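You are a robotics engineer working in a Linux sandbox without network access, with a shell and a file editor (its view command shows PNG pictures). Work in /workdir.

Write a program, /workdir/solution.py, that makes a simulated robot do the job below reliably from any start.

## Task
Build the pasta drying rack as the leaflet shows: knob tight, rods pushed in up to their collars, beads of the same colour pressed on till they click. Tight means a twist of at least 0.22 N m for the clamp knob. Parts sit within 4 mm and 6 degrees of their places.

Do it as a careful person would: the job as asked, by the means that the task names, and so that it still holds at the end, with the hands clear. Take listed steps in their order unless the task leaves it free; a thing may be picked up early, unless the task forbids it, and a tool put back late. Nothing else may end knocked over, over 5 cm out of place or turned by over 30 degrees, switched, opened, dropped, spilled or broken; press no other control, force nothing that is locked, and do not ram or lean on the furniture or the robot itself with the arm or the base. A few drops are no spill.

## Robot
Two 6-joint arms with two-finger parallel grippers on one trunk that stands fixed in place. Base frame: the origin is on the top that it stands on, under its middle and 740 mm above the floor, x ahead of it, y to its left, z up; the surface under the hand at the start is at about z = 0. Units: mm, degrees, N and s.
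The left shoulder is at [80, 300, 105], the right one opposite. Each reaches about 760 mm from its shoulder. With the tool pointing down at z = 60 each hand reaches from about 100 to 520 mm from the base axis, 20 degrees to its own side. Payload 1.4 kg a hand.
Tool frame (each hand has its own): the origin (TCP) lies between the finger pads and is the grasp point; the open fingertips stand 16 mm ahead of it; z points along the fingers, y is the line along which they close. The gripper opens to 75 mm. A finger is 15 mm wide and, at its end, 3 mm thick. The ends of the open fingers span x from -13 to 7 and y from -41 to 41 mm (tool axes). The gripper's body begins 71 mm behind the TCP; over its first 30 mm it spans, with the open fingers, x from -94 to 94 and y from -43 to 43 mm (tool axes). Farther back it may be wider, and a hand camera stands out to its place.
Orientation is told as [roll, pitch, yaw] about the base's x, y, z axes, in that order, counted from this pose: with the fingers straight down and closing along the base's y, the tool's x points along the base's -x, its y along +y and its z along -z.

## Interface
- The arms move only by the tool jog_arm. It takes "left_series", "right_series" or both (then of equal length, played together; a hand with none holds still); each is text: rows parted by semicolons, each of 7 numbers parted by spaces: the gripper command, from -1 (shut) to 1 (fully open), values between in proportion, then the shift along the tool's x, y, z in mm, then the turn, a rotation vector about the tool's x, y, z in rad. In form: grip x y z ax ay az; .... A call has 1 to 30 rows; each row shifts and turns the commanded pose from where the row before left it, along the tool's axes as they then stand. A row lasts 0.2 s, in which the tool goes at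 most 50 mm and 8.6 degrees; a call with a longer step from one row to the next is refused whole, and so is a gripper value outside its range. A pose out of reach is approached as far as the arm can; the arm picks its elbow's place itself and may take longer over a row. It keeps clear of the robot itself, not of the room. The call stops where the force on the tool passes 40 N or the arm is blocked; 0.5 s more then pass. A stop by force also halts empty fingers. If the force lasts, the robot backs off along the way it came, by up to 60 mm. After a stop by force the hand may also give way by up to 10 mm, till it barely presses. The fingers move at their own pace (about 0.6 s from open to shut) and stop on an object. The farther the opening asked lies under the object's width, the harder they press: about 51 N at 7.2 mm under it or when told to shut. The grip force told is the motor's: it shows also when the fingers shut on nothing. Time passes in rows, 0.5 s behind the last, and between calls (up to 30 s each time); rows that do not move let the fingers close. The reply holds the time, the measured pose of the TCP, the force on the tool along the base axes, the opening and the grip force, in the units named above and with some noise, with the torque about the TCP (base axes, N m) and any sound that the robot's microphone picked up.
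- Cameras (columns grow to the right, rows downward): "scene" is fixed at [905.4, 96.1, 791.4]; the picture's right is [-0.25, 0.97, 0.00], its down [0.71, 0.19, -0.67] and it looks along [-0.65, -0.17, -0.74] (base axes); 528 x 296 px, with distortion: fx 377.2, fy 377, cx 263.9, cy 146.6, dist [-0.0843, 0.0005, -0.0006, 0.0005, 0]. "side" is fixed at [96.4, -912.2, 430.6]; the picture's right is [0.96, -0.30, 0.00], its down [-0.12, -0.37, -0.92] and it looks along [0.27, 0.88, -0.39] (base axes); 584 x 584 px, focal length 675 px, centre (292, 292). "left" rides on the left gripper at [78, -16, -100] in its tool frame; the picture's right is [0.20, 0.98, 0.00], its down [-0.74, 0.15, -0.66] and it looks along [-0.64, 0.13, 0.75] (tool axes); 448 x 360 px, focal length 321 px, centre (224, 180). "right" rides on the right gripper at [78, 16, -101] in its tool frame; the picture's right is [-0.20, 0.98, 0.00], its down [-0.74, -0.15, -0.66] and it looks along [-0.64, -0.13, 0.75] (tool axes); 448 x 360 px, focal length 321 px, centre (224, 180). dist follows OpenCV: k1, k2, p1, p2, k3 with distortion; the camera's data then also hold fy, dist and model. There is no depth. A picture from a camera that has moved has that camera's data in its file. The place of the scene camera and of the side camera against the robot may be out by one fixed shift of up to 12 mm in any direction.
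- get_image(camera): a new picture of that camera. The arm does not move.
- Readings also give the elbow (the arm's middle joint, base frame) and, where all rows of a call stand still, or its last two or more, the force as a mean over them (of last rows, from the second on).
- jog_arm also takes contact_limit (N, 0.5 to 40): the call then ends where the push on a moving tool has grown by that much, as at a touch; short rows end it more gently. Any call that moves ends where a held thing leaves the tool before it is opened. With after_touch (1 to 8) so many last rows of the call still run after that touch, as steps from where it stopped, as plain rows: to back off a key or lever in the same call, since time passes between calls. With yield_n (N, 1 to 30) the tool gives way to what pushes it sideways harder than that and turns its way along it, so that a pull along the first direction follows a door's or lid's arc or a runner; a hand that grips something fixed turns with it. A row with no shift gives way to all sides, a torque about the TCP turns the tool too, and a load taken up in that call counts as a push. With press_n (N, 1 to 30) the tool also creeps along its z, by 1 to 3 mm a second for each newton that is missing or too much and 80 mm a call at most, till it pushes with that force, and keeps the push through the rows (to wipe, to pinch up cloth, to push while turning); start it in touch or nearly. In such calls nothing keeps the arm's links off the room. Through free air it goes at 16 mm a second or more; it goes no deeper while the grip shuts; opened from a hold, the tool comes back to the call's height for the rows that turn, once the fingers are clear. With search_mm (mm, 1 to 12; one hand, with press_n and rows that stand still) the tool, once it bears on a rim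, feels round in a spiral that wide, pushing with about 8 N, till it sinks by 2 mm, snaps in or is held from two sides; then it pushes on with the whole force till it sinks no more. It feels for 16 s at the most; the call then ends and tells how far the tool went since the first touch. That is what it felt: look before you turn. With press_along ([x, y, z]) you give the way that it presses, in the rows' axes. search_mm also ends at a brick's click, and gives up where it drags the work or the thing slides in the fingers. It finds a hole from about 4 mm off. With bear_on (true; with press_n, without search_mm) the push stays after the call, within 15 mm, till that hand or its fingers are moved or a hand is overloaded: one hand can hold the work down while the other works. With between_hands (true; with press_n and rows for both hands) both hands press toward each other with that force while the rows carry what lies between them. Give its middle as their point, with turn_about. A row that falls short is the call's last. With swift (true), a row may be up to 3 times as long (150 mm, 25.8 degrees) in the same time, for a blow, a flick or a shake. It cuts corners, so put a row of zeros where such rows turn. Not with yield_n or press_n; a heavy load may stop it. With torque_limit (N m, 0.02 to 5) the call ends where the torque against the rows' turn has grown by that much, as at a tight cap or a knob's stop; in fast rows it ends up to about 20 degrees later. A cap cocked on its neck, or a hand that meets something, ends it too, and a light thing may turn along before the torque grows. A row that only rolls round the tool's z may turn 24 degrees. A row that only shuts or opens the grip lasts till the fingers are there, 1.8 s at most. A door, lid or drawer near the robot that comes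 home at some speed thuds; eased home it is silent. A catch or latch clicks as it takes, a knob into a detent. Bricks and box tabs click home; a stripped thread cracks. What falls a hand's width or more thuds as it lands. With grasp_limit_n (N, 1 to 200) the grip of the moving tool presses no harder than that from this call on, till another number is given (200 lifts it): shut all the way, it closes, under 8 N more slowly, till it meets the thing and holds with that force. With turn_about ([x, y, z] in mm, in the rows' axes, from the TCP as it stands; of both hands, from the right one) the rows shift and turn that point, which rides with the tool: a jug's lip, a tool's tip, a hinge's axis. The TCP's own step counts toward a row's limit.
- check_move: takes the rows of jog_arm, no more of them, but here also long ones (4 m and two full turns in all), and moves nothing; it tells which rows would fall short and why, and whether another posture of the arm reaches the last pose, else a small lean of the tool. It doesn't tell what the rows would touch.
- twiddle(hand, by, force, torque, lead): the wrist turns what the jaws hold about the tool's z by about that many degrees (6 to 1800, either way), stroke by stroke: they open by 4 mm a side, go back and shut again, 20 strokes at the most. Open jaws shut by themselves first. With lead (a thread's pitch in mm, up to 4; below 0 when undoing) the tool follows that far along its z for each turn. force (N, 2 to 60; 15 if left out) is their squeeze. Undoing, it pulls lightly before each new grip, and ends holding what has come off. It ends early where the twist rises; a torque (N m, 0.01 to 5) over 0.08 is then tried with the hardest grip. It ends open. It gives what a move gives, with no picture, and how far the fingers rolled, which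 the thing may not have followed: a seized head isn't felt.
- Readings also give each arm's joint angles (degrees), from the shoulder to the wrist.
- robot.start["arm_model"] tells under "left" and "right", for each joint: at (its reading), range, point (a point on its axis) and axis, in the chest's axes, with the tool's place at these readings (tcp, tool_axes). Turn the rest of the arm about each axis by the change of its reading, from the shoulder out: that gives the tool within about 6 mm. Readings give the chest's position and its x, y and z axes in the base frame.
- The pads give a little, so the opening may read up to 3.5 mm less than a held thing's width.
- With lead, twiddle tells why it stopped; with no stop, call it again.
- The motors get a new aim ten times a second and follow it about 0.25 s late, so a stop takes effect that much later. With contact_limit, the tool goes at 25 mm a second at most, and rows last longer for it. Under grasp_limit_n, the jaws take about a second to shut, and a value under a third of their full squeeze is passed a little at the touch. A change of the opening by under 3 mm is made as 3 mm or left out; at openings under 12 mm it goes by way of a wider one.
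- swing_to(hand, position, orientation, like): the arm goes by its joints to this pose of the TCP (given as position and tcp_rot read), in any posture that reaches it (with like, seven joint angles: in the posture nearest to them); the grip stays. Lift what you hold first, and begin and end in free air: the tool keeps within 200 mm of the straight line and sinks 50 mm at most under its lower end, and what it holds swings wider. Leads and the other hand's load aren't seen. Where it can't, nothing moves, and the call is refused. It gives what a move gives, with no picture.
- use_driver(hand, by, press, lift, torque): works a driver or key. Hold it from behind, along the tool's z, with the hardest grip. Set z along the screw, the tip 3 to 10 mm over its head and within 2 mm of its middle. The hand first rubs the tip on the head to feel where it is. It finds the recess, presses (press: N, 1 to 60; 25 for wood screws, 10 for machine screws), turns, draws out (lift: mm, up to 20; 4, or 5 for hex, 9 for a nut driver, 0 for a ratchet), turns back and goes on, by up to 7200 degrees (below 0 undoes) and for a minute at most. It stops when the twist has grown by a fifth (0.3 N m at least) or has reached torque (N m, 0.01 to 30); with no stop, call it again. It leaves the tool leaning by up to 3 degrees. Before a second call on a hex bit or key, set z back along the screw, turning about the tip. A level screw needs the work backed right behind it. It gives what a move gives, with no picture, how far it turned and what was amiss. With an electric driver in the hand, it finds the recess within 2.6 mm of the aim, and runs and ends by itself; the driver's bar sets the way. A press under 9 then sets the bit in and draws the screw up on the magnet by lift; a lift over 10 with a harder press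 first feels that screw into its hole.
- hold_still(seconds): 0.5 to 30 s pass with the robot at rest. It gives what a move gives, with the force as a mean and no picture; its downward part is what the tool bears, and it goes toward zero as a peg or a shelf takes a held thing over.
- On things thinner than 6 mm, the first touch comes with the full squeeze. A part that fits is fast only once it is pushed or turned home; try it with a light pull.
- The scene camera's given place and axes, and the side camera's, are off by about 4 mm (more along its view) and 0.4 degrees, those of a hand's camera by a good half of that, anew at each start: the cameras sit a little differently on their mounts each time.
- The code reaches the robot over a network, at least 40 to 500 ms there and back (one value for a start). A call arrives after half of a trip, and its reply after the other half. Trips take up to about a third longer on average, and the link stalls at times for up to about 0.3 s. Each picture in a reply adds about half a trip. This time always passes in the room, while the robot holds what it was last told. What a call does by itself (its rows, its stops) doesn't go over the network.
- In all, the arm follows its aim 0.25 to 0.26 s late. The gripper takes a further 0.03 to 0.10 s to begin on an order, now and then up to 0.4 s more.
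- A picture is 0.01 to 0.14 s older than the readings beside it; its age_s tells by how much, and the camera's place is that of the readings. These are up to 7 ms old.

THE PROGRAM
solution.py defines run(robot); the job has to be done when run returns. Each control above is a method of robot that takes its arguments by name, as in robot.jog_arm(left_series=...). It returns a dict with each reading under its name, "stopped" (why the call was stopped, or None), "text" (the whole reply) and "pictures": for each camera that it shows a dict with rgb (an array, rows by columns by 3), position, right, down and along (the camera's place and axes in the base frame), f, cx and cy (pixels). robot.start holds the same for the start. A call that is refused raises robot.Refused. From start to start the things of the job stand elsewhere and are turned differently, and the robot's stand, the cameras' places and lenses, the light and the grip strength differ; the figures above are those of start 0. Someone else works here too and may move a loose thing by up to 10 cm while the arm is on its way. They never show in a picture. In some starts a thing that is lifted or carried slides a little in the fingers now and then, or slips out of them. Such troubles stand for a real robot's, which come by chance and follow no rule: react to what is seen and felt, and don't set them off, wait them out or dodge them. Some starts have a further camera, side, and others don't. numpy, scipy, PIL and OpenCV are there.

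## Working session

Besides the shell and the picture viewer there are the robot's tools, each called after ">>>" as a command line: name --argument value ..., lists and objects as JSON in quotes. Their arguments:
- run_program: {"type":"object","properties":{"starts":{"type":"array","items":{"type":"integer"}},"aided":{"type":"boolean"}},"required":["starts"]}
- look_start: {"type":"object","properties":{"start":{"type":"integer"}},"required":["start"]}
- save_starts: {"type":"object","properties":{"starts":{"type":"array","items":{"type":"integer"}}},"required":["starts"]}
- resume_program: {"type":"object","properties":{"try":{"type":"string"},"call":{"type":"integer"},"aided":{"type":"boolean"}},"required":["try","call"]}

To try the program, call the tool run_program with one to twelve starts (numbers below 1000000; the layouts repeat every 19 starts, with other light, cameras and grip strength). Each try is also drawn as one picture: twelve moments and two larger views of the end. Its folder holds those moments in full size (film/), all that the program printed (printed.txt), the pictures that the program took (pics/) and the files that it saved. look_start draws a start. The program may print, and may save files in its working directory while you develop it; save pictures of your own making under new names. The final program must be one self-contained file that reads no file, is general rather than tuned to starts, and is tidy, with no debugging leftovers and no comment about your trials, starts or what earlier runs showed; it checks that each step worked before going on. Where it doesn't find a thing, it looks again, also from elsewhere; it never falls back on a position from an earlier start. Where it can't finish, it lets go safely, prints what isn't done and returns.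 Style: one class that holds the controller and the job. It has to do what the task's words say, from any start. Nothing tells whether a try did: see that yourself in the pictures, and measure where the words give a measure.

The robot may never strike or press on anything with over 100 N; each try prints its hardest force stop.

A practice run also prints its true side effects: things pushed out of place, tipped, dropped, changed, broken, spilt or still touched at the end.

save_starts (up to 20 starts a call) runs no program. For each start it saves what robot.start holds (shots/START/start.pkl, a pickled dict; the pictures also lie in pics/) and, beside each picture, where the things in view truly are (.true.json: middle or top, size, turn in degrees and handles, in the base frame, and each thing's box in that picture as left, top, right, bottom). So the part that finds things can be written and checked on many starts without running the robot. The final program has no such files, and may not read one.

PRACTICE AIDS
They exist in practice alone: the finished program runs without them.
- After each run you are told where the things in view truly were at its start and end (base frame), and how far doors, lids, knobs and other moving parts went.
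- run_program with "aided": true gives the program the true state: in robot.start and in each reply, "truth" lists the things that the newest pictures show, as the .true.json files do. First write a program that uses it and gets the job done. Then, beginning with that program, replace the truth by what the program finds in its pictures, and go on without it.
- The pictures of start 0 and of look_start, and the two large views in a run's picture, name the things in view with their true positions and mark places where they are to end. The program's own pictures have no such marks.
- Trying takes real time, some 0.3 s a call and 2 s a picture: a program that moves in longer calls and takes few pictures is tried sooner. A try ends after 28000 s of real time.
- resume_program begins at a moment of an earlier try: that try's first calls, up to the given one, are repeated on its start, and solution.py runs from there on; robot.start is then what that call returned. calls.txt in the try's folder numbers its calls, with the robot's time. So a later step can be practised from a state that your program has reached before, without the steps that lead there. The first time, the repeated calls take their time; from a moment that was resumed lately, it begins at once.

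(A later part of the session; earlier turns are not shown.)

```bash
cd /workdir; cat src/c_parts.py src/d_arm.py
```

```text
# ---------------------------------------------------------------- the parts (sizes in mm)

HOLES = {"red": -88.0, "yellow": -42.0, "green": 42.0, "blue": 88.0}
BASE_TOP, TRAY_TOP = 30.0, 16.0
POST_FOOT, POST_SHOULDER, POST_NECK, POST_TOP = 24.0, 132.0, 156.0, 181.0
BEAM_HALF = np.array([108.0, 15.0, 13.0])
DISC_TOP, KNOB_TOP = 12.0, 30.0
ROD_TIP, COLLAR_FACE = 120.0, -15.0


def base_shape():
    shape = new_shape("wood")
    add_box(shape, "wood", (-95, -75, 3), (95, 75, BASE_TOP))
    add_outline(shape, "wood", rectangle(14.2, 9.2, BASE_TOP), Z, inside=False)
    return shape


def tray_shape():
    shape = new_shape("tray")
    add_box(shape, "tray", (-120, -120, 0), (120, 120, TRAY_TOP))
    return shape


def holder_shape():
    shape = new_shape("tray")
    add_box(shape, "tray", (-100, -140, 0), (100, 140, 8))
    for y in (-75, 75):
        add_box(shape, "tray", (-95, y - 4.8, 8), (95, y + 4.8, 24), bottom=False)
    return shape


def leaflet_shape():
    """The leaning sheet and its stand; the origin is the middle of the sheet's foot."""
    shape = new_shape("paper")
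    sheet = np.array([(0, -210, 2), (0, 210, 2), (111, 210, 265), (111, -210, 265)], float)
    add_solid(shape, np.vstack([sheet, grid(193, [-210, 210], 0)]), 10)
    add_outline(shape, "paper", sheet, unit((-265, 0, 111)))
    return shape


def post_shape():
    shape = new_shape("brown")
    add_box(shape, "brown", (-13.7, -8.7, 0), (13.7, 8.7, POST_FOOT))
    add_box(shape, "brown", (-17.5, -12.7, POST_FOOT), (17.5, 12.7, POST_SHOULDER))
    add_box(shape, "brown", (-12.7, -7.8, POST_SHOULDER), (12.7, 7.8, POST_NECK), bottom=False)
    add_lathe(shape, "any", Z, [(POST_NECK, 3.8), (POST_TOP - 1, 3.8), (POST_TOP, 3)], [2])
    return shape


def beam_shape():
    """x runs from the red hole to the blue one; the rings are on the -y side."""
    shape = new_shape("wood")
    side, top = BEAM_HALF[1:]
    add_box(shape, "wood", -BEAM_HALF, BEAM_HALF)
    add_outline(shape, "wood", rectangle(13.2, 8.2, top), Z, inside=False)
    for colour, x in HOLES.items():
        add_outline(shape, colour, [(x - 11, -12, top), (x + 11, -12, top), (x, 12, top)], Z)
        add_circle(shape, colour, np.array([x, -side, 0]), -Y, 11)
        add_circle(shape, "any", np.array([x, -side, 0]), -Y, 5.2)
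        add_circle(shape, "wood", np.array([x, side, 0]), Y, 5.2, inside=False)
    return shape


def disc_shape():
    shape = new_shape("brown")
    add_lathe(shape, "brown", Z, [(0, 18.2), (DISC_TOP, 18.2)], [0, 1])
    add_circle(shape, "brown", DISC_TOP * Z, Z, 4.3, inside=False)
    return shape


def knob_shape():
    shape = new_shape("dark")
    add_lathe(shape, "dark", Z, [(0, 9.7), (16, 9.7)], [0])
    add_lathe(shape, "dark", Z, [(16, 15.6), (KNOB_TOP - 1, 15.6)], [0, 1])
    return shape


def rod_shape(colour):
    """y runs from the head to the tip."""
    shape = new_shape("wood")
    add_lathe(shape, "wood", Y, [(108, 3.8), (ROD_TIP - 1, 3.8), (ROD_TIP, 3)], [2])
    add_lathe(shape, "wood", Y, [(COLLAR_FACE, 5), (108, 5)], [1])
    add_lathe(shape, "wood", Y, [(-96, 5), (-23, 5)])
    add_lathe(shape, colour, Y, [(-22.8, 9.1), (COLLAR_FACE, 9.1)], [0, 1])
    add_lathe(shape, colour, Y, [(-120, 3), (-118, 6.6), (-112.7, 10.8), (-103.6, 10.8), (-97.5, 6.6), (-95.5, 5)],
              range(5))
    return shape


def bead_shape(colour):
    """The bore opens toward -y."""
    shape = new_shape(colour)
    add_lathe(shape, colour, Y, [(-11, 7.3), (-7.5, 10.2), (7.3, 10.2), (11, 6.3)], range(4))
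    add_circle(shape, colour, -11 * Y, -Y, 4.4, inside=False)
    return shape


@lru_cache(maxsize=None)
def hand_shape(gap, camera=True):
    """The gripper in its tool frame."""
    shape = new_shape()
    levels = [(16, -5, 6.4, 2.6), (13, -10, 6.5, 3), (-13, -28, 7.4, 6.8), (-30, -40, 8, 13.2), (-48, -76, 9, 20),
              (-49, -94, 11, 22), (-62, -94, 11, 22)]
    for side in (1, -1):
        for part in (levels[:3], levels[2:4], levels[3:5], levels[5:]):
            add_solid(shape, np.vstack([grid([x0, x1], [side * gap / 2, side * (gap / 2 + thick)], z)
                                        for z, x0, x1, thick in part]))
    add_solid(shape, grid([-90, 8], [-45, 45], [-85, -56]), 8)
    add_solid(shape, np.vstack([(-44, 0, z) + 33 * ring(Z, 8) for z in (-85, -190)]), 10)
    if camera:
        add_solid(shape, grid([62, 96], [-33, 33], [-118, -84]), 8)
        add_solid(shape, np.vstack([grid(62, [-22, 22], [-118, -100]), grid(-14, [-10, 10], [-150, -130])]), 10)
    return shape


def finger_outline():
    """The open fingers as their own camera sees them."""
    shape = new_shape()
    for side in (1, -1):
        points = np.array([(6.3, 40.1, 15.1), (7.3, 44.3, -13.1), (8.3, 54.5, -40), (-10.5, 37.9, 12),
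                           (-39.8, 37.9, -30), (6.3, 37.9, 15.1)]) * (1, side, 1)
        for a, b, inward in ((0, 1, -side * Y), (1, 2, -side * Y), (3, 4, side * Y), (5, 0, -Z)):
            add_edge(shape, "any", points[a], points[b], X, X, inward)
    return shape


def tube_shape(a, b, radius):
    shape = new_shape()
    ball = np.vstack([ring(Z, 8), np.eye(3), -np.eye(3), unit(grid(*[[-1, 1]] * 3))]) * radius
    add_solid(shape, np.vstack([a + ball, b + ball]), 15)
    return shape


POINT = tube_shape(np.zeros(3), np.zeros(3), 1)


# ---------------------------------------------------------------- the arms

HANDS = ("left", "right")
OTHER = {"left": "right", "right": "left"}
FULL_GAP = 75.0
LINK_MASSES = (1.4, 1.0, 0.45, 0.4, 0.7)
# Joint errors in degrees, by rows: fixed offset, sag for each N m, backlash, and what is new after each move.
JOINT_ERRORS = np.array([[0, 0, 0, 0, 0, 0], [0, 0.05, 0.12, 0.1, 0.1, 0], [-0.12, -0.03, -0.02, -0.02, -0.03, -0.02],
                         [0, 0, 0, 0, 0, 0]])
JOINT_DOUBTS = np.array([[1, 1, 1.5, 3, 3, 3], [0.01, 0.08, 0.15, 0.25, 0.4, 0.01], [0.05] * 6,
                         [0.05, 0.05, 0.06, 0.1, 0.1, 0.1]])


def new_arm(model, chest):
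    joints = [i for i, (low, high) in enumerate(model["range"]) if high > low]
    points = np.array(model["point"])[joints] + chest
    tool = pose(np.add(model["tcp"], chest), Rotation.from_matrix(np.array(model["tool_axes"]).T).as_matrix())
    foot = points[0] * (1, 1, 0)
    return SimpleNamespace(
        joints=joints, zero=np.array(model["at"])[joints], limits=np.array(model["range"])[joints].T, points=points,
        axes=unit(np.array(model["axis"])[joints]), tool=tool, foot=foot,
        links=[tube_shape(foot + 20 * Z, foot + 90 * Z, 48), tube_shape(points[1], points[2], 36),
               tube_shape(points[2], points[3], 40), tube_shape(points[3], points[4], 42)],
        errors=JOINT_ERRORS.copy(), play=np.zeros(6), q=np.array(model["at"])[joints], grip=1.0, held=None)


def chain(arm, q):
    """The tool's pose, a point and the axis of each joint, and how each link has moved from the model."""
    T, links = np.eye(4), []
    for point, turn in zip(arm.points, arm.axes * np.radians(q - arm.zero)[:, None]):
        R = rot(turn)
        T = T @ pose(point - R @ point, R)
        links.append(T)
    links = np.array(links)
    points = np.einsum("kij,kj->ki", links[:, :3, :3], arm.points) + links[:, :3, 3]
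    return T @ arm.tool, points, np.einsum("kij,kj->ki", links[:, :3, :3], arm.axes), links


def error_factors(arm, q):
    """What the rows of the joint errors are multiplied by in this posture."""
    T, points, axes, _ = chain(arm, q)
    centres = np.vstack([(points[1:3] + points[2:4]) / 2, points[4:], points[5] + 50 * T[:3, 2]])
    weights = np.triu(np.ones((6, 5)), -1) * LINK_MASSES * 9.81e-3
    levers = weights @ centres - weights.sum(1, keepdims=True) * points
    return np.array([np.ones(6), (np.cross(levers, -Z) * axes).sum(1), arm.play, np.ones(6)])


def joint_errors(arm, q):
    return (arm.errors * error_factors(arm, q)).sum(0)


def bearing(arm, point):
    """The compass direction of a point as seen from the arm's foot."""
    return np.degrees(np.arctan2(point[1] - arm.foot[1], point[0] - arm.foot[0]))


def solve_joints(arm, T, q=None):
    """The joint angles that put the model's tool at T, found from q on; None where there are none."""
    if q is None:
        turn = bearing(arm, apply(T, apply(inv(arm.tool), arm.points[5])))
        roll = wrap(yaw_of(T @ pose(R=TOOL_DOWN)) - turn)
        q = np.array([turn * arm.axes[0, 2], 10, 90, 55, 90, np.clip(roll, -110, 110) * arm.axes[5, 2]])
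    for _ in range(30):
        now, points, axes, _ = chain(arm, q)
        miss = np.r_[T[:3, 3] - now[:3, 3], 200 * rotvec(T[:3, :3] @ now[:3, :3].T)]
        if miss @ miss < 1e-3:
            return q
        slopes = np.c_[np.cross(axes, now[:3, 3] - points), 200 * axes]
        step = np.degrees(np.linalg.solve(slopes @ slopes.T + 25 * np.eye(6), slopes @ miss))
        q = q + step * min(1, 25 / np.abs(step).max())
    return None


def joint_room(arm, q):
    """How many degrees the nearest joint is from its stop."""
    return -np.inf if q is None else min((q - arm.limits[0]).min(), (arm.limits[1] - q).min())


def tool_reading(reply, hand):
    turn = Rotation.from_euler("xyz", reply[hand + "_tcp_rot"], degrees=True).as_matrix()
    return pose(reply[hand + "_position"], turn @ TOOL_DOWN)


def paced(poses, pace):
    """Poses along the given ones, at most pace mm apart (a degree counts as 6 mm), starting and ending gently."""
    steps = [offset(a, b) for a, b in zip(poses, poses[1:])]
    marks = np.r_[0, np.cumsum([max(*size_of(step) * (1, 6), 1e-6) for step in steps])]
    count = 1
    while True:
        lengths = np.minimum(np.minimum(np.arange(count) + 1, count - np.arange(count)) / 3, 1)
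        if lengths.sum() * pace >= marks[-1]:
            break
        count += 1
    places = np.interp(np.cumsum(lengths) / lengths.sum() * marks[-1], marks, np.arange(len(poses)))
    starts = np.minimum(places.astype(int), len(steps) - 1)
    return [blend(poses[i], poses[i + 1], place - i) for i, place in zip(starts, places)]
```

```bash
cd /workdir; cat src/e_see.py src/f_move.py
```

```text
# ---------------------------------------------------------------- the controller and the job

MODEL_DOUBT = doubt(0.2, 0.15)
LYING_DOUBT = doubt((30, 30, 0.3), (0.2, 0.2, 12))
LEAST_MATCH = 0.5
SURPRISE = 25.0
REGIONS = {"base": ((300, 0), 220), "tray": ((320, 230), 160), "holder": ((320, -300), 160), "leaflet": ((450, 0), 160)}


class RackBuilder:
    """Keeps one joint estimate of the arms' errors, the cameras and the parts, and builds the rack with it."""

    def __init__(self, robot):
        self.robot, self.random = robot, np.random.default_rng(0)
        self.spread, self.things, self.arms = np.zeros((0, 0)), {}, {}
        for hand in HANDS:
            self.arms[hand] = new_arm(robot.start["arm_model"][hand], np.array(robot.start["chest position"]))
            self.arms[hand].slot = self.add_unknowns(np.diag(JOINT_DOUBTS.ravel() ** 2))
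        self.read(robot.start)
        for hand, arm in self.arms.items():
            arm.mount = inv(arm.reading) @ new_view(robot.start["pictures"][hand]).T
            self.add_thing(hand + " camera", new_shape())
            self.put(hand + " camera", hand, arm.mount, doubt(2.5, 0.25))
            self.add_thing(hand + " fingers", finger_outline())
            self.put(hand + " fingers", hand, np.eye(4), doubt(0.15, 0.1))
        self.add_thing("scene camera", new_shape())
        self.put("scene camera", None, new_view(robot.start["pictures"]["scene"]).T, doubt(9, 0.45))
        self.add_thing("mast", tube_shape((30, 0, 0), (-20, 0, 400), 45))
        self.put("mast", None, np.eye(4), doubt(0, 0))
        self.add_thing("tray", tray_shape(), turns=range(-45, 45, 8), step=9)
        self.add_thing("holder", holder_shape(), turns=range(-40, 41, 5), step=9)
        self.add_thing("leaflet", leaflet_shape(), turns=range(-30, 31, 5), step=10, loose=True, roughness=15)
        self.add_thing("base", base_shape(), turns=range(-90, 90, 10), step=9, loose=True)
        self.add_thing("post", post_shape(), turns=range(-90, 90, 30), step=6, level=-12, loose=True)
        self.add_thing("beam", beam_shape(), turns=range(0, 360, 6), step=6, level=BEAM_HALF[2], loose=True)
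        self.add_thing("disc", disc_shape(), loose=True)
        self.add_thing("knob", knob_shape(), loose=True)
        for colour in HOLES:
            self.add_thing(colour + " rod", rod_shape(colour), turns=range(0, 360, 4), level=21, loose=True)
            self.add_thing(colour + " bead", bead_shape(colour), turns=range(0, 360, 20), level=10, loose=True)

    # ------------------------------------------------------------ the estimate

    def add_unknowns(self, spread):
        first = len(self.spread)
        self.spread = block_diag(self.spread, spread)
        return slice(first, len(self.spread))

    def add_thing(self, name, shape, turns=(0,), step=4, level=0.0, loose=False, roughness=1.0):
        """turns and step tell how to search for it, and level how high its origin lies over what it rests on."""
        self.things[name] = SimpleNamespace(shape=shape, turns=turns, step=step, level=level, parent=None,
                                            local=None, lost=False, roughness=roughness, freedom=LYING_DOUBT * loose,
                                            slot=self.add_unknowns(np.zeros((6, 6))))

    def known(self, name):
        return self.things[name].local is not None

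    def put(self, name, parent, local, spread):
        """Starts a thing's estimate anew, as a pose on its parent (a hand, another thing or the table)."""
        thing = self.things[name]
        thing.parent, thing.local, thing.lost = parent, local, False
        self.spread[thing.slot] = self.spread[:, thing.slot] = 0
        self.spread[thing.slot, thing.slot] = spread

    def loosen(self, name, spread):
        slot = self.things[name].slot
        self.spread[slot, slot] += spread

    def place(self, name):
        """Where a hand's tool or a thing truly is."""
        if name is None:
            return np.eye(4)
        if name in self.arms:
            return self.arms[name].true
        return self.place(self.things[name].parent) @ self.things[name].local

    def motions(self, name):
        """How a hand or thing moves in the base frame with each of the unknowns."""
        slopes = np.zeros((6, len(self.spread)))
        if name in self.arms:
            slopes[:, self.arms[name].slot] = self.arms[name].slopes
        elif name is not None:
            slopes = self.motions(self.things[name].parent)
            slopes[:, self.things[name].slot] += adjoint(self.place(name))
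        return slopes

    def slopes_between(self, frame, name):
        """How a thing moves against a frame with each of the unknowns, along its own axes."""
        return adjoint(inv(self.place(name))) @ (self.motions(name) - self.motions(frame))

    def spread_between(self, frame, name):
        slopes = self.slopes_between(frame, name)
        return slopes @ self.spread @ slopes.T

    def refresh(self, hand):
        arm = self.arms[hand]
        factors = error_factors(arm, arm.q)
        arm.true, points, axes, _ = chain(arm, arm.q + (arm.errors * factors).sum(0))
        twists = np.radians(np.c_[np.cross(points, axes), axes].T)
        arm.slopes = (twists[:, None] * factors).reshape(6, -1)

    def learn(self, slopes, information, pull):
        """One Kalman step; pull is the measured difference times its information."""
        shared = self.spread @ slopes.T
        gain = shared @ np.linalg.inv(np.eye(6) + information @ slopes @ shared)
        change = gain @ pull
        self.spread = self.spread - gain @ information @ shared.T
        self.spread = (self.spread + self.spread.T) / 2
        for thing in self.things.values():
            if thing.local is not None:
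                thing.local = nudge(thing.local, change[thing.slot])
        for hand, arm in self.arms.items():
            arm.errors = arm.errors + change[arm.slot].reshape(arm.errors.shape)
            self.refresh(hand)

    def expect(self, name, frame, local, spread):
        """Takes it as measured that a thing lies at a pose in a frame."""
        information = np.linalg.inv(spread)
        miss = offset(self.place(name), self.place(frame) @ local)
        self.learn(self.slopes_between(frame, name), information, information @ miss)

    def attach(self, name, parent):
        """From now on the thing moves with this parent."""
        thing, change = self.things[name], np.eye(len(self.spread))
        change[thing.slot] = self.slopes_between(parent, name)
        thing.parent, thing.local = parent, inv(self.place(parent)) @ self.place(name)
        self.spread = change @ self.spread @ change.T

    def note_posture(self, hand, reading, near):
        """Takes in a new reading of the tool; joints that have turned sit anew in their backlash."""
        arm = self.arms[hand]
        q = solve_joints(arm, reading, near)
        q = near if q is None else q
        turn = q - arm.q
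        arm.play = np.clip(arm.play + turn / 0.15, -1, 1)
        kept = np.ones(len(self.spread))
        kept[arm.slot][-6:] = np.exp(-np.abs(turn) / 3)
        arm.errors[-1] *= kept[arm.slot][-6:]
        self.spread *= np.outer(kept, kept)
        self.spread[arm.slot, arm.slot] += np.diag((1 - kept[arm.slot] ** 2) * JOINT_DOUBTS.ravel() ** 2)
        arm.q, arm.reading = q, reading
        self.refresh(hand)

    def read(self, reply):
        for hand, arm in self.arms.items():
            self.note_posture(hand, tool_reading(reply, hand), np.array(reply[hand + "_joint angles"])[arm.joints])
            arm.gap, arm.force = reply[hand + "_finger_gap"], np.array(reply[hand + "_force"])
        return reply

    # ------------------------------------------------------------ seeing

    def picture(self, camera):
        view = new_view(self.robot.get_image(camera=camera)["pictures"][camera])
        view.camera, view.hand = camera + " camera", camera if camera in HANDS else None
        if view.hand:
            view.reading, view.q = view.T @ inv(self.arms[camera].mount), self.arms[camera].q
        return self.recall(view)

    def recall(self, view):
        """Sets the estimate to the posture in which a view was taken."""
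        if view.hand:
            self.note_posture(view.hand, view.reading, view.q)
        view.T = self.place(view.camera)
        return view

    def blockers(self, but, hands=HANDS):
        """All that may hide a thing from a camera."""
        bodies = [(thing.shape, self.place(name), 0.7) for name, thing in self.things.items()
                  if name != but and thing.local is not None and thing.shape.solids and name != "mast"]
        return bodies + [(hand_shape(round(self.arms[hand].gap), False), self.place(hand), 1.0) for hand in hands]

    def track(self, view, name, guess=None, least=LEAST_MATCH):
        """Fits a thing near its expected pose. Tells whether it is there, or None if the view doesn't show it."""
        thing, expected, spread = self.things[name], self.place(name), self.spread_between(view.camera, name)
        blockers = self.blockers(name) if thing.shape.solids else []
        starts = [expected] if guess is None else [guess, expected]
        edges = outline(view, thing.shape, starts[0], blockers)
        if len(edges.points) < 20 or np.ptp(edges.pixels, axis=0).max() < 14:
            return None
        slopes = edge_slopes(view, expected, edges)
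        blur = np.sqrt(((slopes @ spread) * slopes).sum(1).mean())
        room = 4 * spread + doubt(0.8, 0.6)
        if blur > 2.5:
            steps = self.random.multivariate_normal(np.zeros(6), spread * min(1, 8 / blur) ** 2, 5)
            starts += [nudge(starts[0], step) for step in steps]
        fits = [fit_edges(view, thing.shape, T, expected, room, blockers, int(np.clip(3 + 2 * blur, 4, 12)))
                for T in starts]
        fit = max(filter(None, fits), key=lambda fit: fit.match * fit.count ** 0.3, default=None)
        if fit is None or fit.match < least:
            return False
        step = offset(expected, fit.T)
        noise = thing.roughness ** 2 * MODEL_DOUBT + sight_doubt(view, fit) + doubt(*0.1 * size_of(step))
        if surprise(step, spread + noise) > SURPRISE:
            if surprise(step, spread + noise + thing.freedom) < SURPRISE:
                self.loosen(name, thing.freedom)
            else:
                noise = noise + np.outer(step, step)
        soften = np.linalg.inv(np.eye(6) + fit.information @ noise)
        pull = (fit.information + np.linalg.inv(room)) @ step
        self.learn(self.slopes_between(view.camera, name), soften @ fit.information, soften @ pull)
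        view.T, thing.lost = self.place(view.camera), False
        return True

    def ground(self, point, but=None):
        """What lies under a point of the base frame, and how high its top is."""
        for name, top in (("base", BASE_TOP), ("tray", TRAY_TOP), ("holder", 8.0)):
            if name != but and self.known(name):
                local = apply(inv(self.place(name)), point)
                if (np.abs(local[:2]) < self.things[name].shape.high[:2]).all():
                    return name, top
        return None, 0.0

    def find(self, view, name, centre, reach, levels=(0.0,), turns=None):
        """Searches a view for a thing that lies, on one of the levels, within reach of a centre."""
        thing, blockers, found = self.things[name], self.blockers(name), []
        for level in levels:
            rests = [flat(0, 0, level + thing.level, turn) for turn in (thing.turns if turns is None else turns)]
            for score, T in search_places(view, thing.shape, rests, centre, reach, thing.step):
                if score > 0.08 and (len(levels) == 1 or self.ground(T[:3, 3], name)[1] == level):
                    sway = adjoint(inv(T)) @ self.motions(view.camera)
                    fit = fit_edges(view, thing.shape, T, T, sway @ self.spread @ sway.T + LYING_DOUBT, blockers, 9)
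                    if fit is not None:
                        found.append((fit.match * min(fit.edges.share / 0.3, 1) * fit.edges.share ** 0.15, T, fit))
        worth, T, fit = max(found, key=lambda entry: entry[0], default=(0, None, None))
        if worth < LEAST_MATCH:
            return False
        if self.known(name):
            step = offset(self.place(name), fit.T)
            if surprise(step, self.spread_between(view.camera, name) + doubt(*1 + 0.1 * size_of(step))) < SURPRISE:
                return bool(self.track(view, name, fit.T))
        self.put(name, None, T, LYING_DOUBT)
        return bool(self.track(view, name, fit.T))

    def look(self, hand, *names):
        """Takes a picture, improves the estimate by the fixed things and the named ones, and tells which it saw."""
        view = self.picture(hand)
        for name in ("tray", "holder"):
            if self.known(name):
                self.track(view, name)
        view.seen = {name: self.track(view, name) for name in names if self.known(name)}
        return view

    # ------------------------------------------------------------ planning

    def aim(self, hand, T, near=None):
        """The joint readings at which the tool truly is at T, or None where that is out of reach."""
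        arm = self.arms[hand]
        q = solve_joints(arm, T, near)
        q = None if q is None else q - joint_errors(arm, q)
        return q if joint_room(arm, q) > 1.5 and q[2] > 12 else None

    def bodies(self, hand, q, gap=None):
        """The arm's foot and links and its gripper in a posture."""
        arm = self.arms[hand]
        T, _, _, links = chain(arm, q + joint_errors(arm, q))
        return [*zip(arm.links, links), (hand_shape(round(arm.gap if gap is None else gap)), T)]

    def carried(self, name, hand):
        parent = self.things[name].parent
        return parent == hand or parent in self.things and self.carried(parent, hand)

    def obstacles(self, hand, but=()):
        names = [name for name, thing in self.things.items() if name not in but and thing.local is not None
                 and thing.shape.solids and not self.carried(name, hand)]
        bodies = [(self.things[name].shape, self.place(name)) for name in names]
        return bodies if OTHER[hand] in but else bodies + self.bodies(OTHER[hand], self.arms[OTHER[hand]].q)

    def clearance(self, hand, q, obstacles, limit, gap=None, load=True):
        """The least distance, up to the limit, of the arm and its load from the obstacles, the table and itself."""
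        bodies = self.bodies(hand, q, gap)
        held, moving = self.arms[hand].held, bodies[-1:]
        if held and load:
            moving.append((self.things[held].shape, bodies[-1][1] @ self.things[held].local))
        for body in moving:
            limit = min(limit, apply(body[1], body[0].cloud)[:, 2].min())
            for own in bodies[:2]:
                limit = gap_between(body, own, limit)
        for body, obstacle in product(moving + bodies[1:-1], obstacles):
            limit = gap_between(body, obstacle, limit)
        return limit

    def route(self, hand, goal, margin):
        """Postures by which the arm gets to the goal posture clear of everything, or None."""
        arm, obstacles = self.arms[hand], self.obstacles(hand)
        ends = [self.clearance(hand, q, obstacles, margin) - 1.5 for q in (arm.q, goal)]
        nodes = [arm.q, goal, (arm.q + goal) / 2]
        nodes += [q - (0, lift, 0, 0, 0, 0) for q in nodes for lift in (7, 15, 28)]
        nodes += [nodes[self.random.integers(len(nodes))] + self.random.normal(size=6) * (22, 14, 14, 18, 12, 30)
                  - (0, 12, 0, 0, 0, 0) for _ in range(70)]
        nodes = nodes[:2] + [q for q in nodes[2:] if joint_room(arm, q) > 4 and 20 < q[2] < 130 and q[1] > -60]
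        scale = np.array([6, 6, 5, 3, 2.5, 2])
        cost = np.linalg.norm((np.array(nodes)[:, None] - nodes) * scale, axis=2) + 40
        free, tried = set(), set()
        while len(tried) < 150:
            lengths, before = dijkstra(cost, indices=0, return_predecessors=True)
            if not np.isfinite(lengths[1]):
                break
            way = [1]
            while way[0]:
                way.insert(0, before[way[0]])
            for a, b in zip(way, way[1:]):
                if (a, b) not in free:
                    tried.add((a, b))
                    if b > 1 and self.clearance(hand, nodes[b], obstacles, margin) < margin:
                        cost[b] = cost[:, b] = np.inf
                        break
                    steps = np.linspace(nodes[a], nodes[b], int(cost[a, b] / 16) + 2)[1:-1]
                    needs = [min(margin, *(ends[i] + 0.12 * np.linalg.norm((q - nodes[i]) * scale) for i in (0, 1)))
                             for q in steps]
                    if any(self.clearance(hand, steps[i], obstacles, margin) < needs[i]
                           for i in self.random.permutation(len(steps))):
                        cost[a, b] = cost[b, a] = np.inf
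                        break
                    free.add((a, b))
            else:
                return [nodes[i] for i in way]
        return None

    # ------------------------------------------------------------ moving

    def drive(self, hand, poses, **options):
        """Leads the tool through poses as the motors read them; the reply also tells whether all were played."""
        arm = self.arms[hand]
        rows = [" ".join(f"{value:.5f}" for value in (arm.grip, *offset(a, b)))
                for a, b in zip([arm.reading, *poses], poses)]
        for first in range(0, len(rows), 30):
            reply = self.read(self.robot.jog_arm(**{hand + "_series": ";".join(rows[first:first + 30])}, **options))
            reply["done"] = not reply["stopped"] and "out of reach" not in reply["text"]
            if not reply["done"]:
                break
        return reply

    def swing(self, hand, postures):
        """Goes through postures, straight in the joints."""
        arm = self.arms[hand]
        steps = np.vstack([np.linspace(a, b, 12)[:-1] for a, b in zip(postures, postures[1:])] + postures[-1:])
        reply = self.drive(hand, paced([chain(arm, q)[0] for q in steps], 30 if arm.held else 45))
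        last = postures[-1] - postures[-2]
        arm.play = np.where(np.abs(last) > 1, np.sign(last), arm.play)
        self.refresh(hand)
        return reply["done"]

    def travel(self, hand, T, margin=14.0):
        """Takes the tool to T on a free way."""
        goal = self.aim(hand, T)
        way = None if goal is None else self.route(hand, goal, margin) or self.route(hand, goal, margin / 2)
        return way is not None and self.swing(hand, way)

    def move(self, hand, T, pace=15.0, **options):
        """Takes the tool straight to T."""
        arm = self.arms[hand]
        q = solve_joints(arm, T, arm.q)
        goal = T @ inv(arm.true) @ arm.reading if q is None else chain(arm, q - joint_errors(arm, q))[0]
        return self.drive(hand, paced([arm.reading, goal], pace), **options)

    def settle(self, hand, goal, point=(0, 0, 0), within=0.6, tries=6):
        """Works the joints' friction off until a point of the tool is where it would be at the goal."""
        for _ in range(tries):
            now = self.place(hand)
            if (np.linalg.norm(apply(now, point) - apply(goal, point)) < within
                    and size_of(offset(now, goal))[1] < 1.2 * within):
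                return True
            if not self.move(hand, goal)["done"]:
                break
        return False

    def set_gap(self, hand, gap, force=None):
        arm = self.arms[hand]
        arm.grip = float(np.clip(2 * gap / FULL_GAP - 1, -1, 1))
        return self.drive(hand, [arm.reading], **({"grasp_limit_n": force} if force else {}))

    def go_see(self, hand, points, distance, toward=None, lean=10.0, row=115):
        """Takes the camera to where it has the points in sight, as near as may be to the wished direction."""
        arm, points = self.arms[hand], np.atleast_2d(points)
        middle, mount = points.mean(0), self.things[hand + " camera"].local
        toward = bearing(arm, middle) if toward is None else toward
        sight = unit((0, (row - 180) / 321, 1))
        blockers = [body for body in self.blockers(None, [OTHER[hand]])
                    if gap_between(body[:2], (POINT, pose(middle)), 12) >= 12]
        choices = sorted(product((0, 12, -12, 25, -25, 45, -45, 70, -70), (0, 10, -10, 20, 32), (1, 1.15, 0.87, 1.35)),
                         key=lambda c: abs(c[0]) + 1.3 * abs(c[1]) + 90 * abs(c[2] - 1))
        obstacles, failures = self.obstacles(hand), 0
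        for turn, more, scale in choices:
            R = heading(toward + turn, lean + more)
            T = pose(middle - R @ apply(mount, scale * distance * sight), R)
            q = self.aim(hand, T)
            if (q is not None and q[1] > -50 and self.clearance(hand, q, obstacles, 18) >= 18
                    and hidden((T @ mount)[:3, 3], points, blockers).mean() < 0.3):
                if self.travel(hand, T):
                    return True
                failures += 1
                if failures > 3:
                    break
        return False
```

```bash
cd /workdir; cat src/g_job.py src/z_run.py devh.py off.py mk.sh dev.py; cat t11.py t12.py; ls runs/008_start22 runs/008_start22/pics; cat runs/008_start22/log.txt | head -80
```

```text
    # ------------------------------------------------------------ the job

    def survey(self):
        """Lifts both hands and finds the trays, the base and the leaflet, learning the arms' errors on the way."""
        for hand, arm in self.arms.items():
            self.move(hand, pose((*arm.reading[:2, 3], 230), heading(0, 28)), 30)
            self.swing(hand, [arm.q, self.lookout(hand, 0)])
        overview = self.picture("scene")
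        for name in ("base", "tray"):
            self.find(overview, name, *REGIONS[name])
        for hand, arm in self.arms.items():
            views = []
            for turn in (58, 30, 0):
                self.swing(hand, [arm.q, self.lookout(hand, turn)])
                views.append(self.picture(hand))
            names = [name for name in ("base", "tray") if self.known(name)]
            tilt = pose(R=search_tilt(views, [(self.things[name].shape, self.place(name)) for name in names]))
            guesses = [{name: inv(view.T @ tilt) @ self.place(name) for name in names} for view in views]
            for view, guess in zip(views, guesses):
                self.track(self.recall(view), hand + " fingers")
                for name in names:
                    self.track(view, name, view.T @ guess[name], 0.6)
                if hand == "left" and not (self.known("post") and self.track(view, "post") is not False):
                    self.find(view, "post", self.place("tray")[:3, 3], 120, [TRAY_TOP])
                for name in ("base", "tray", "leaflet"):
                    if name not in names and not (self.known(name) and self.track(view, name, least=0.7) is not False):
                        self.find(view, name, *REGIONS[name])

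        holders = search_places(overview, self.things["holder"].shape, [flat(0, 0, 0, turn) for turn in range(-20, 21, 5)],
                                *REGIONS["holder"], 9)
        middle = holders[0][1][:3, 3]
        for toward, lean in ((None, 5), (50, 15), (-35, 15)):
            self.go_see("right", middle + 20 * Z, 290, toward, lean, 140)
            view = self.picture("right")
        for toward, lean, place in ((None, 5, (-30, 0)), (-50, 15, (0, -40)), (20, 15, (40, 0))):
            self.go_see("left", apply(self.place("tray"), (*place, 20)), 280, toward, lean, 140)
            view = self.picture("left")

    def lookout(self, hand, turn):
        """A posture high up and near the arm's foot, turned toward the other arm."""
        arm = self.arms[hand]
        turn *= -np.sign(arm.foot[1])
        return solve_joints(arm, pose(arm.foot + spin(Z, turn) @ (190, 0, 205), heading(turn, 11)))

    def build(self):
        self.survey()


def run(robot):
    RackBuilder(robot).build()


# ======================= DEV HARNESS =======================
import pickle, time, traceback, os
np.set_printoptions(linewidth=200, suppress=True, precision=2)
class Rec:
    def __init__(s, robot, n0=0):
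        s.r = robot; s.start = robot.start; s.Refused = robot.Refused; s.calls = []; s.n = n0; s.truth = {}; s.t = 0; s.see(robot.start)
    def see(s, r):
        tr = r.get('truth') or []
        if isinstance(tr, dict): tr = tr['things']
        for t in tr: s.truth[t['name']] = dict(t, n=s.n)
        s.t = r.get('time', s.t)
    def __getattr__(s, k):
        f = getattr(s.r, k)
        def call(**kw):
            r = f(**kw); s.n += 1; s.see(r); s.calls.append((s.n, k, kw, dict(r))); return r
        return call
LOG = None
def say(*a):
    global LOG
    if LOG is None: LOG = open('log.txt', 'w')
    print(*a, file=LOG, flush=True)
def fmt(T): return '%s y%.1f t%.1f' % (T[:3, 3].round(1), yaw_of(T), angle(T[:3, 2], Z))
_fit = fit_edges; FITS = []
def fit_edges(*a, **k):
    f = _fit(*a, **k); FITS.append(f); return f
class Dev(RackBuilder):
    marks = {}
    def picture(s, hand):
        v = super().picture(hand); v.n = s.robot.n; say('#%d t%.0f PIC %s' % (v.n, s.robot.t, hand)); return v
    def track(s, view, name, *a, **k):
        FITS.clear(); T0 = inv(view.T) @ s.place(name); W0 = s.place(name); r = super().track(view, name, *a, **k)
        F = [f for f in FITS if f]
        if F:
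            f = max(F, key=lambda f: f.match * f.count ** .3); o = offset(W0, f.T)
            s.marks.setdefault(getattr(view, 'n', 0), []).append((name, r, f.edges.pixels.astype(np.float32), f.support.astype(np.float32)))
            if name not in ('tray', 'holder') or not r or np.abs(o[:3]).max() > 2:
                say('    %-12s %s m%.2f n%d d%s %s -> %s' % (name, r, f.match, f.count, o[:3].round(1), np.degrees(o[3:]).round(1), fmt(s.place(name))))
        return r
    def find(s, view, name, *a, **k):
        t = time.time(); r = super().find(view, name, *a, **k); say('   find', name, r, '%.1fs' % (time.time() - t)); return r
    def drive(s, hand, poses, **o):
        a = s.arms[hand]; p0 = a.true[:3, 3]; r = super().drive(hand, poses, **o)
        known = ('time', 'left', 'right', 'chest')
        extra = [l for l in r['text'].split('\n') if not l.startswith(known) or 'reach' in l or ' hand' in l]
        say('#%d t%.0f %s %dr %s d%s at%s e%s F%s M%s gap%.1f/%.0f %s' % (s.robot.n, s.robot.t, hand[0], len(poses), {k: np.round(v, 2).tolist() for k, v in o.items()} or '', (a.true[:3, 3] - p0).round(1), a.true[:3, 3].round(1),
            (a.reading[:3, 3] - poses[-1][:3, 3]).round(1), a.force, r[hand + '_moment'], a.gap, r[hand + '_finger_force'], ' | '.join(extra)))
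        return r
    def mark(s, tag):
        d = {k: v for k, v in s.__dict__.items() if k != 'robot'}
        pickle.dump((s.robot.n, d), open('ck_%s.pkl' % tag.replace(' ', '_'), 'wb')); say('=== CHECKPOINT', tag, s.robot.n)
    def dump(s):
        for c in s.robot.calls:
            for p in c[3].get('pictures', {}).values():
                if 'rgb' in p and not KEEP: p['jpg'] = cv2.imencode('.jpg', p.pop('rgb'), [1, 95])[1]
        pickle.dump(dict(start=s.robot.start, calls=s.robot.calls, marks=s.marks), open('log.pkl', 'wb'))
def run(robot):
    if RESUME:
        n, d = pickle.load(open(RESUME, 'rb')); c = Dev.__new__(Dev); c.__dict__.update(d); c.robot = Rec(robot, n)
        if 'left_position' in robot.start: c.read(robot.start)
    else: c = Dev(Rec(robot))
    try: script(c)
    except BaseException: say(traceback.format_exc()); print(traceback.format_exc()[-700:])
    c.dump(); print('calls', c.robot.n, 'pics', sum(k[1] == 'get_image' for k in c.robot.calls), 'cpu %.0f' % time.process_time())
KEEP = True; RESUME = None
def script(c): c.build()
# offline: load the whole source + harness, replay recorded calls
import sys,glob,pickle,os
for _f in sorted(glob.glob('/workdir/src/[a-y]_*.py')): globals().setdefault('_src',[]).append(open(_f).read())
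exec(compile(''.join(_src)+open('/workdir/devh.py').read(),'src','exec'))
from mont import mont
from lib import load
from dev import draw,rundir,tpose
from shapes_dev import NAMES
LOG=sys.stdout
def runlog(n,st=None):
    L=pickle.load(open(rundir(n,st)+'/log.pkl','rb'))
    for c in L['calls']:
        for p in c[3].get('pictures',{}).values():
            if 'jpg' in p: p['rgb']=cv2.imdecode(p['jpg'],1)
    return L
class Replay:
    Refused=RuntimeError
    def __init__(s,L): s.start=L['start']; s.it=iter(L['calls']); s.fake=not any(c[2].get('camera')=='scene' for c in L['calls'])
    def __getattr__(s,k):
        def call(**kw):
            if kw.get('camera')=='scene' and s.fake: return s.start
            c=next(s.it); assert c[1]==k,(c[0],c[1],k); return c[3]
        return call
def truth_poses(t):
    o={NAMES[n][0]:tpose(v,NAMES[n][2],NAMES[n][1]) for n,v in t.items() if n in NAMES}
    if 'pasta drying rack leaflet' in t: o['leaflet']=tpose(t['pasta drying rack leaflet'],0,90)@pose((-96.5,0,0))
    return o
def overlay(L,n,marks=None,scale=1,crop=None,gamma=.7):
    c=[c for c in L['calls'] if c[0]==n][0]; cam=c[2]['camera']; v=SimpleNamespace(rgb=c[3]['pictures'][cam]['rgb']); it=[]
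    for name,ok,px,sup in (L['marks'] if marks is None else marks).get(n,[]):
        it+=[(px[sup>.25],(255,0,0) if ok else (255,255,0)),(px[sup<=.25],(0,0,255))]
    im=draw(v,it,scale,crop,gamma,cam in HANDS); cv2.putText(im,'%d %s'%(n,cam),(4,16),0,.55,(0,255,255),2); return im
def ck(n,tag,st=None):
    k,d=pickle.load(open(rundir(n,st)+'/ck_%s.pkl'%tag,'rb')); c=Dev.__new__(Dev); c.__dict__.update(d); return c
#!/bin/bash
# mk.sh            -> final program;  mk.sh dev [script.py] -> with logging harness
cd /workdir; cat src/[a-z]_*.py > solution.py
if [ "$1" = dev ]; then cat devh.py >> solution.py; [ -n "$2" ] && cat "$2" >> solution.py; fi
python3 -m py_compile solution.py && wc -l solution.py
import sys,pickle,glob,json
for _f in sorted(glob.glob('/workdir/src/[a-d]_*.py')): exec(compile(open(_f).read(),_f,'exec'))
from scipy.optimize import least_squares
from mont import mont
from lib import load
np.set_printoptions(linewidth=200,suppress=True,precision=2)
def rundir(n,st=None): return glob.glob(f'/workdir/runs/{int(n):03d}_start{"*" if st is None else st}')[0]
def runlog(n,st=None): return pickle.load(open(rundir(n,st)+'/log.pkl','rb'))
mkview=new_view
def tpose(t,z=None,dy=0):
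    c=t['centre']; return flat(c[0],c[1],c[2] if z is None else z,t['yaw']+dy)
def draw(view,items,scale=2,crop=None,gamma=0.7,flip=True):
    im=(255*(view.rgb[:,:,::-1]/255.)**gamma).astype(np.uint8)
    im=cv2.resize(im,None,fx=scale,fy=scale,interpolation=cv2.INTER_CUBIC)
    for it in items:
        if isinstance(it[0],np.ndarray): px,col=it
        else:
            sh,T,col=it
            P,M,_=visible_edges(sh,apply(inv(T),view.T[:3,3])); P=apply(T,P)
            P=P[~hidden(view.T[:3,3],P,[(sh,T,-0.3)])]; px=project(view,P)
        for u in px:
            if np.abs(u).max()<2000: cv2.circle(im,tuple(((u+.5)*scale*16-8).astype(int)),12,col,-1,cv2.LINE_AA,4)
    if crop is not None:
        x,y,w,h=[int(c*scale) for c in crop]; x=int(np.clip(x-w//2,0,im.shape[1]-w)); y=int(np.clip(y-h//2,0,im.shape[0]-h)); im=im[y:y+h,x:x+w]
    return np.ascontiguousarray(im[::-1,::-1] if flip else im)
from off import *
import off
ims=[]
for st in map(int,sys.argv[2:]):
    off.LOG=sys.stdout if sys.argv[1]=='v' else open('/dev/null','w')
    L=runlog(7,st); Dev.marks={}; c=Dev(Rec(Replay(L))); t=time.time(); c.survey(); T=truth_poses(load(st)[1])
    print(st,'%.0fs'%(time.time()-t),*['%s %s %.1f'%(n,(c.place(n)-T[n])[:3,3].round(1),wrap(yaw_of(c.place(n))-yaw_of(T[n]),180)) if c.known(n) else n+' MISSING' for n in REGIONS])
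    if st in (4,16,18): ims+=[overlay(L,k[0],{n-1:m for n,m in Dev.marks.items()},.66) for k in L['calls'] if k[1]=='get_image']
mont(ims,'v/a.png',6)
from off import *
import off
off.LOG=open('/dev/null','w')
for st in range(19):
    d,t=load(st); T=truth_poses(t); v=new_view(d['pictures']['scene']); c=Dev(Rec(SimpleNamespace(start=d,Refused=None))); o=[]; t0=time.time()
    for n in REGIONS:
        th=c.things[n]; C=search_places(v,th.shape,[flat(0,0,0,a) for a in th.turns],*REGIONS[n],th.step)
        s,P=C[0]; f=fit_edges(v,th.shape,P,P,LYING_DOUBT,[],5); Q=f.T if f else P
        o.append('%s s%.2f m%.2f %s %.0f'%(n[0],s,f.match if f else 0,(Q-T[n])[:2,3].round(0).astype(int),wrap(yaw_of(Q)-yaw_of(T[n]),180)))
    print(st,'%.0fs'%(time.time()-t0),' | '.join(o))
runs/008_start22:
calls.txt
film
film.png
log.pkl
log.txt
pics
printed.txt
solution.py

runs/008_start22/pics:
000_left.json
000_left.png
000_right.json
000_right.png
000_scene.json
000_scene.png
000_side.json
000_side.png
006_scene.json
006_scene.png
008_left.json
008_left.png
011_left.json
011_left.png
013_left.json
013_left.png
016_right.json
016_right.png
018_right.json
018_right.png
020_right.json
020_right.png
023_right.json
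023_right.png
025_right.json
025_right.png
028_right.json
028_right.png
030_left.json
030_left.png
033_left.json
033_left.png
035_left.json
035_left.png
#1 t2 l 8r  d[  3.   -0.5 116.7] at[397.3 298.  229.4] e[ 0.4  0.1 -0.5] F[ 1.1 -0.2  0.6] M[0.04, -0.01, 0.04] gap74.9/0 
#2 t4 l 6r  d[-146.3    1.   -27. ] at[251.  298.9 202.5] e[ 2.5 -1.2  0.6] F[2.6 1.  2.3] M[-0.01, 0.02, -0.03] gap74.9/0 
#3 t7 r 9r  d[  3.5  -0.5 112.5] at[ 398.8 -297.2  229.9] e[ 1.1 -0.2 -0. ] F[ 1.5 -1.2  1. ] M[-0.01, 0.0, 0.01] gap74.9/0 
#4 t8 r 6r  d[-149.    -2.2  -27.2] at[ 249.8 -299.4  202.7] e[1.3 0.1 0.8] F[2.  0.9 3.2] M[-0.01, 0.03, 0.0] gap74.9/0 
#5 t8 PIC scene
    base         True m0.92 n301 d[-10.4  -9.7  13.5] [-0.4  0.4 -1.6] -> [217.5   1.9   0. ] y-1.6 t0.0
   find base True 0.9s
    tray         True m0.75 n240 d[ 1.1 -4.5 -0.2] [-0.3  0.2  4.9] -> [242.4 245.   -0. ] y-0.2 t0.0
   find tray True 0.4s
#6 t12 l 10r  d[ -92.2 -158.2   -1. ] at[158.7 140.7 201.3] e[-1.6  0.3 -0.6] F[-0.3  0.1 -0.6] M[-0.04, -0.01, 0.01] gap74.9/0 
#7 t12 PIC left
#8 t14 l 6r  d[61.8 65.  -0.1] at[220.9 205.4 201.4] e[-2.   0.  -0.6] F[ 0.7 -0.9 -1.8] M[0.0, -0.05, 0.05] gap74.9/0 
#9 t14 PIC left
#10 t16 l 7r  d[27.3 94.8  0.9] at[248.5 300.3 201.9] e[0.3 0.6 0. ] F[-0.6 -0.4 -0.8] M[0.03, 0.01, -0.01] gap74.9/0 
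#11 t16 PIC left
    left fingers True m0.93 n112 d[ 2.9 -0.8 -1.3] [-0.3  0.2 -0.1] -> [159.2 140.5 201.4] y122.5 t169.8
    base         True m0.87 n254 d[-0.8 -9.6  1.5] [-1.3  0.2 -0.4] -> [218.8   3.8   0. ] y-1.6 t0.0
    tray         False m0.53 n46 d[0.3 0.3 0.1] [ 0.   0.  -0.1] -> [243.  245.6  -0. ] y-0.2 t0.0
   find post False 0.4s
    leaflet      True m0.90 n35 d[9.  9.6 0. ] [-0.   0.  -5.3] -> [367.8  10.    0. ] y-0.1 t0.0
   find leaflet True 0.5s
    left fingers True m0.93 n112 d[ 0.1 -0.  -0. ] [-0.1  0.1 -0. ] -> [218.7 209.9 202.1] y149.7 t170.9
    base         True m0.89 n112 d[-1.4  2.2 -2.7] [ 0.1  0.2 -0. ] -> [215.    3.2   0. ] y-1.3 t0.2
    tray         False m0.51 n70 d[-0.6  0.8 -0.7] [-0.1  0.1  0.2] -> [238.7 244.6  -0. ] y-0.0 t0.0
    post         True m0.63 n143 d[ 4.6 -7.5 -0.5] [-0.1  0.4 -7.6] -> [321.2 336.    4. ] y-97.5 t0.0
   find post True 0.4s
    leaflet      True m0.91 n28 d[-1.6  0.6 -0. ] [ 0.1 -0.   0.1] -> [364.1  10.7   0. ] y0.1 t0.0
    left fingers True m0.94 n112 d[ 0. -0. -0.] [-0.   0.1  0. ] -> [242.7 300.1 204.4] y-179.7 t170.8
    post         False m0.39 n302 d[0.1 0.  0.2] [-0.3  0.5  3.3] -> [320.8 335.9   4. ] y-97.6 t0.0
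    post         True m0.76 n283 d[-3.6  0.6 -1.3] [0.2 0.4 0.8] -> [317.1 329.9   4. ] y0.8 t0.1
   find post True 0.3s
#12 t21 r 10r  d[-90.6 159.1   0. ] at[ 158.6 -140.4  201.6] e[-1.7 -0.  -0.3] F[-0.4 -0.4 -0.3] M[-0.01, -0.04, 0.03] gap74.9/0 
#13 t21 PIC right
#14 t23 r 6r  d[ 65.  -62.4  -0.4] at[ 223.  -204.1  200.9] e[ 0.2  1.3 -1. ] F[-2.1  0.8 -1.7] M[-0.02, -0.03, 0.0] gap74.9/0 
#15 t23 PIC right
#16 t25 r 7r  d[ 26.4 -93.7   1.8] at[ 249.  -298.2  202.4] e[0.7 1.5 0.5] F[-1.   0.6 -0.3] M[-0.03, -0.02, -0.04] gap74.9/0 
#17 t25 PIC right
    right fingers True m0.94 n112 d[1.2 0.3 1. ] [ 0.2  0.3 -0. ] -> [ 158.  -141.9  201.3] y-122.6 t169.6
    base         True m0.84 n243 d[7.  3.6 0.8] [ 0.9  0.  -1.4] -> [215.1   2.5   0.1] y-1.3 t0.2
    leaflet      True m0.88 n38 d[ 0.4 -1.1  0.2] [0.1 0.  0.2] -> [364.4  11.    0. ] y0.3 t0.0
    right fingers True m0.92 n112 d[0.  0.  0.1] [0.1 0.1 0. ] -> [ 219.6 -205.3  201.7] y-147.5 t170.7
    base         True m0.85 n120 d[ 0.6 -0.4 -1.5] [ 0.   0.  -0.1] -> [214.5   2.8   0.1] y-1.3 t0.2
    leaflet      True m0.87 n31 d[-0.5 -1.4  0. ] [0.1 0.  0.2] -> [363.2  10.3   0. ] y0.3 t0.0
    right fingers True m0.93 n112 d[ 0.  -0.   0.1] [ 0.   0.1 -0.1] -> [ 245.  -296.5  203.6] y-178.0 t170.4
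#18 t28 r 5r  d[-49.1  53.6 -69.3] at[ 195.9 -242.9  134.3] e[ 0.2 -1.6  2.2] F[1.4 0.7 0.2] M[-0.06, 0.01, -0.02] gap74.9/0 
#19 t28 PIC right
#20 t32 r 11r  d[-13.  -50.7 -28.6] at[ 182.6 -293.9  105.7] e[-0.2  1.3 -1.5] F[1.6 1.7 2.2] M[-0.03, 0.01, -0.03] gap74.9/0 
#21 t32 PIC right
#22 t36 r 17r  d[-14.2 139.8  28.5] at[ 167.5 -155.2  133.5] e[1.8 0.7 1.3] F[-1.2 -1.2 -0.7] M[0.0, 0.05, 0.02] gap74.9/0 
#23 t36 PIC right
#24 t38 l 6r  d[-102.7  -71.5  -85.8] at[139.1 228.5 119.5] e[-2.1 -0.5  2.5] F[ 0.3 -0.2  1.7] M[-0.01, 0.03, -0.03] gap74.9/0 
#25 t38 PIC left
#26 t42 l 15r  d[34.3 65.2  8. ] at[173.4 293.7 127.3] e[ 1.6 -1.3 -0.6] F[-0.8  1.   1.8] M[-0.07, 0.04, -0.04] gap74.9/0 
#27 t42 PIC left
#28 t46 l 17r  d[   4.9 -101.4    1.4] at[178.3 192.5 128.7] e[-0.7 -0.8  0.9] F[ 2.3 -0.6  1.8] M[0.03, 0.02, -0.04] gap74.9/0 
#29 t46 PIC left
```

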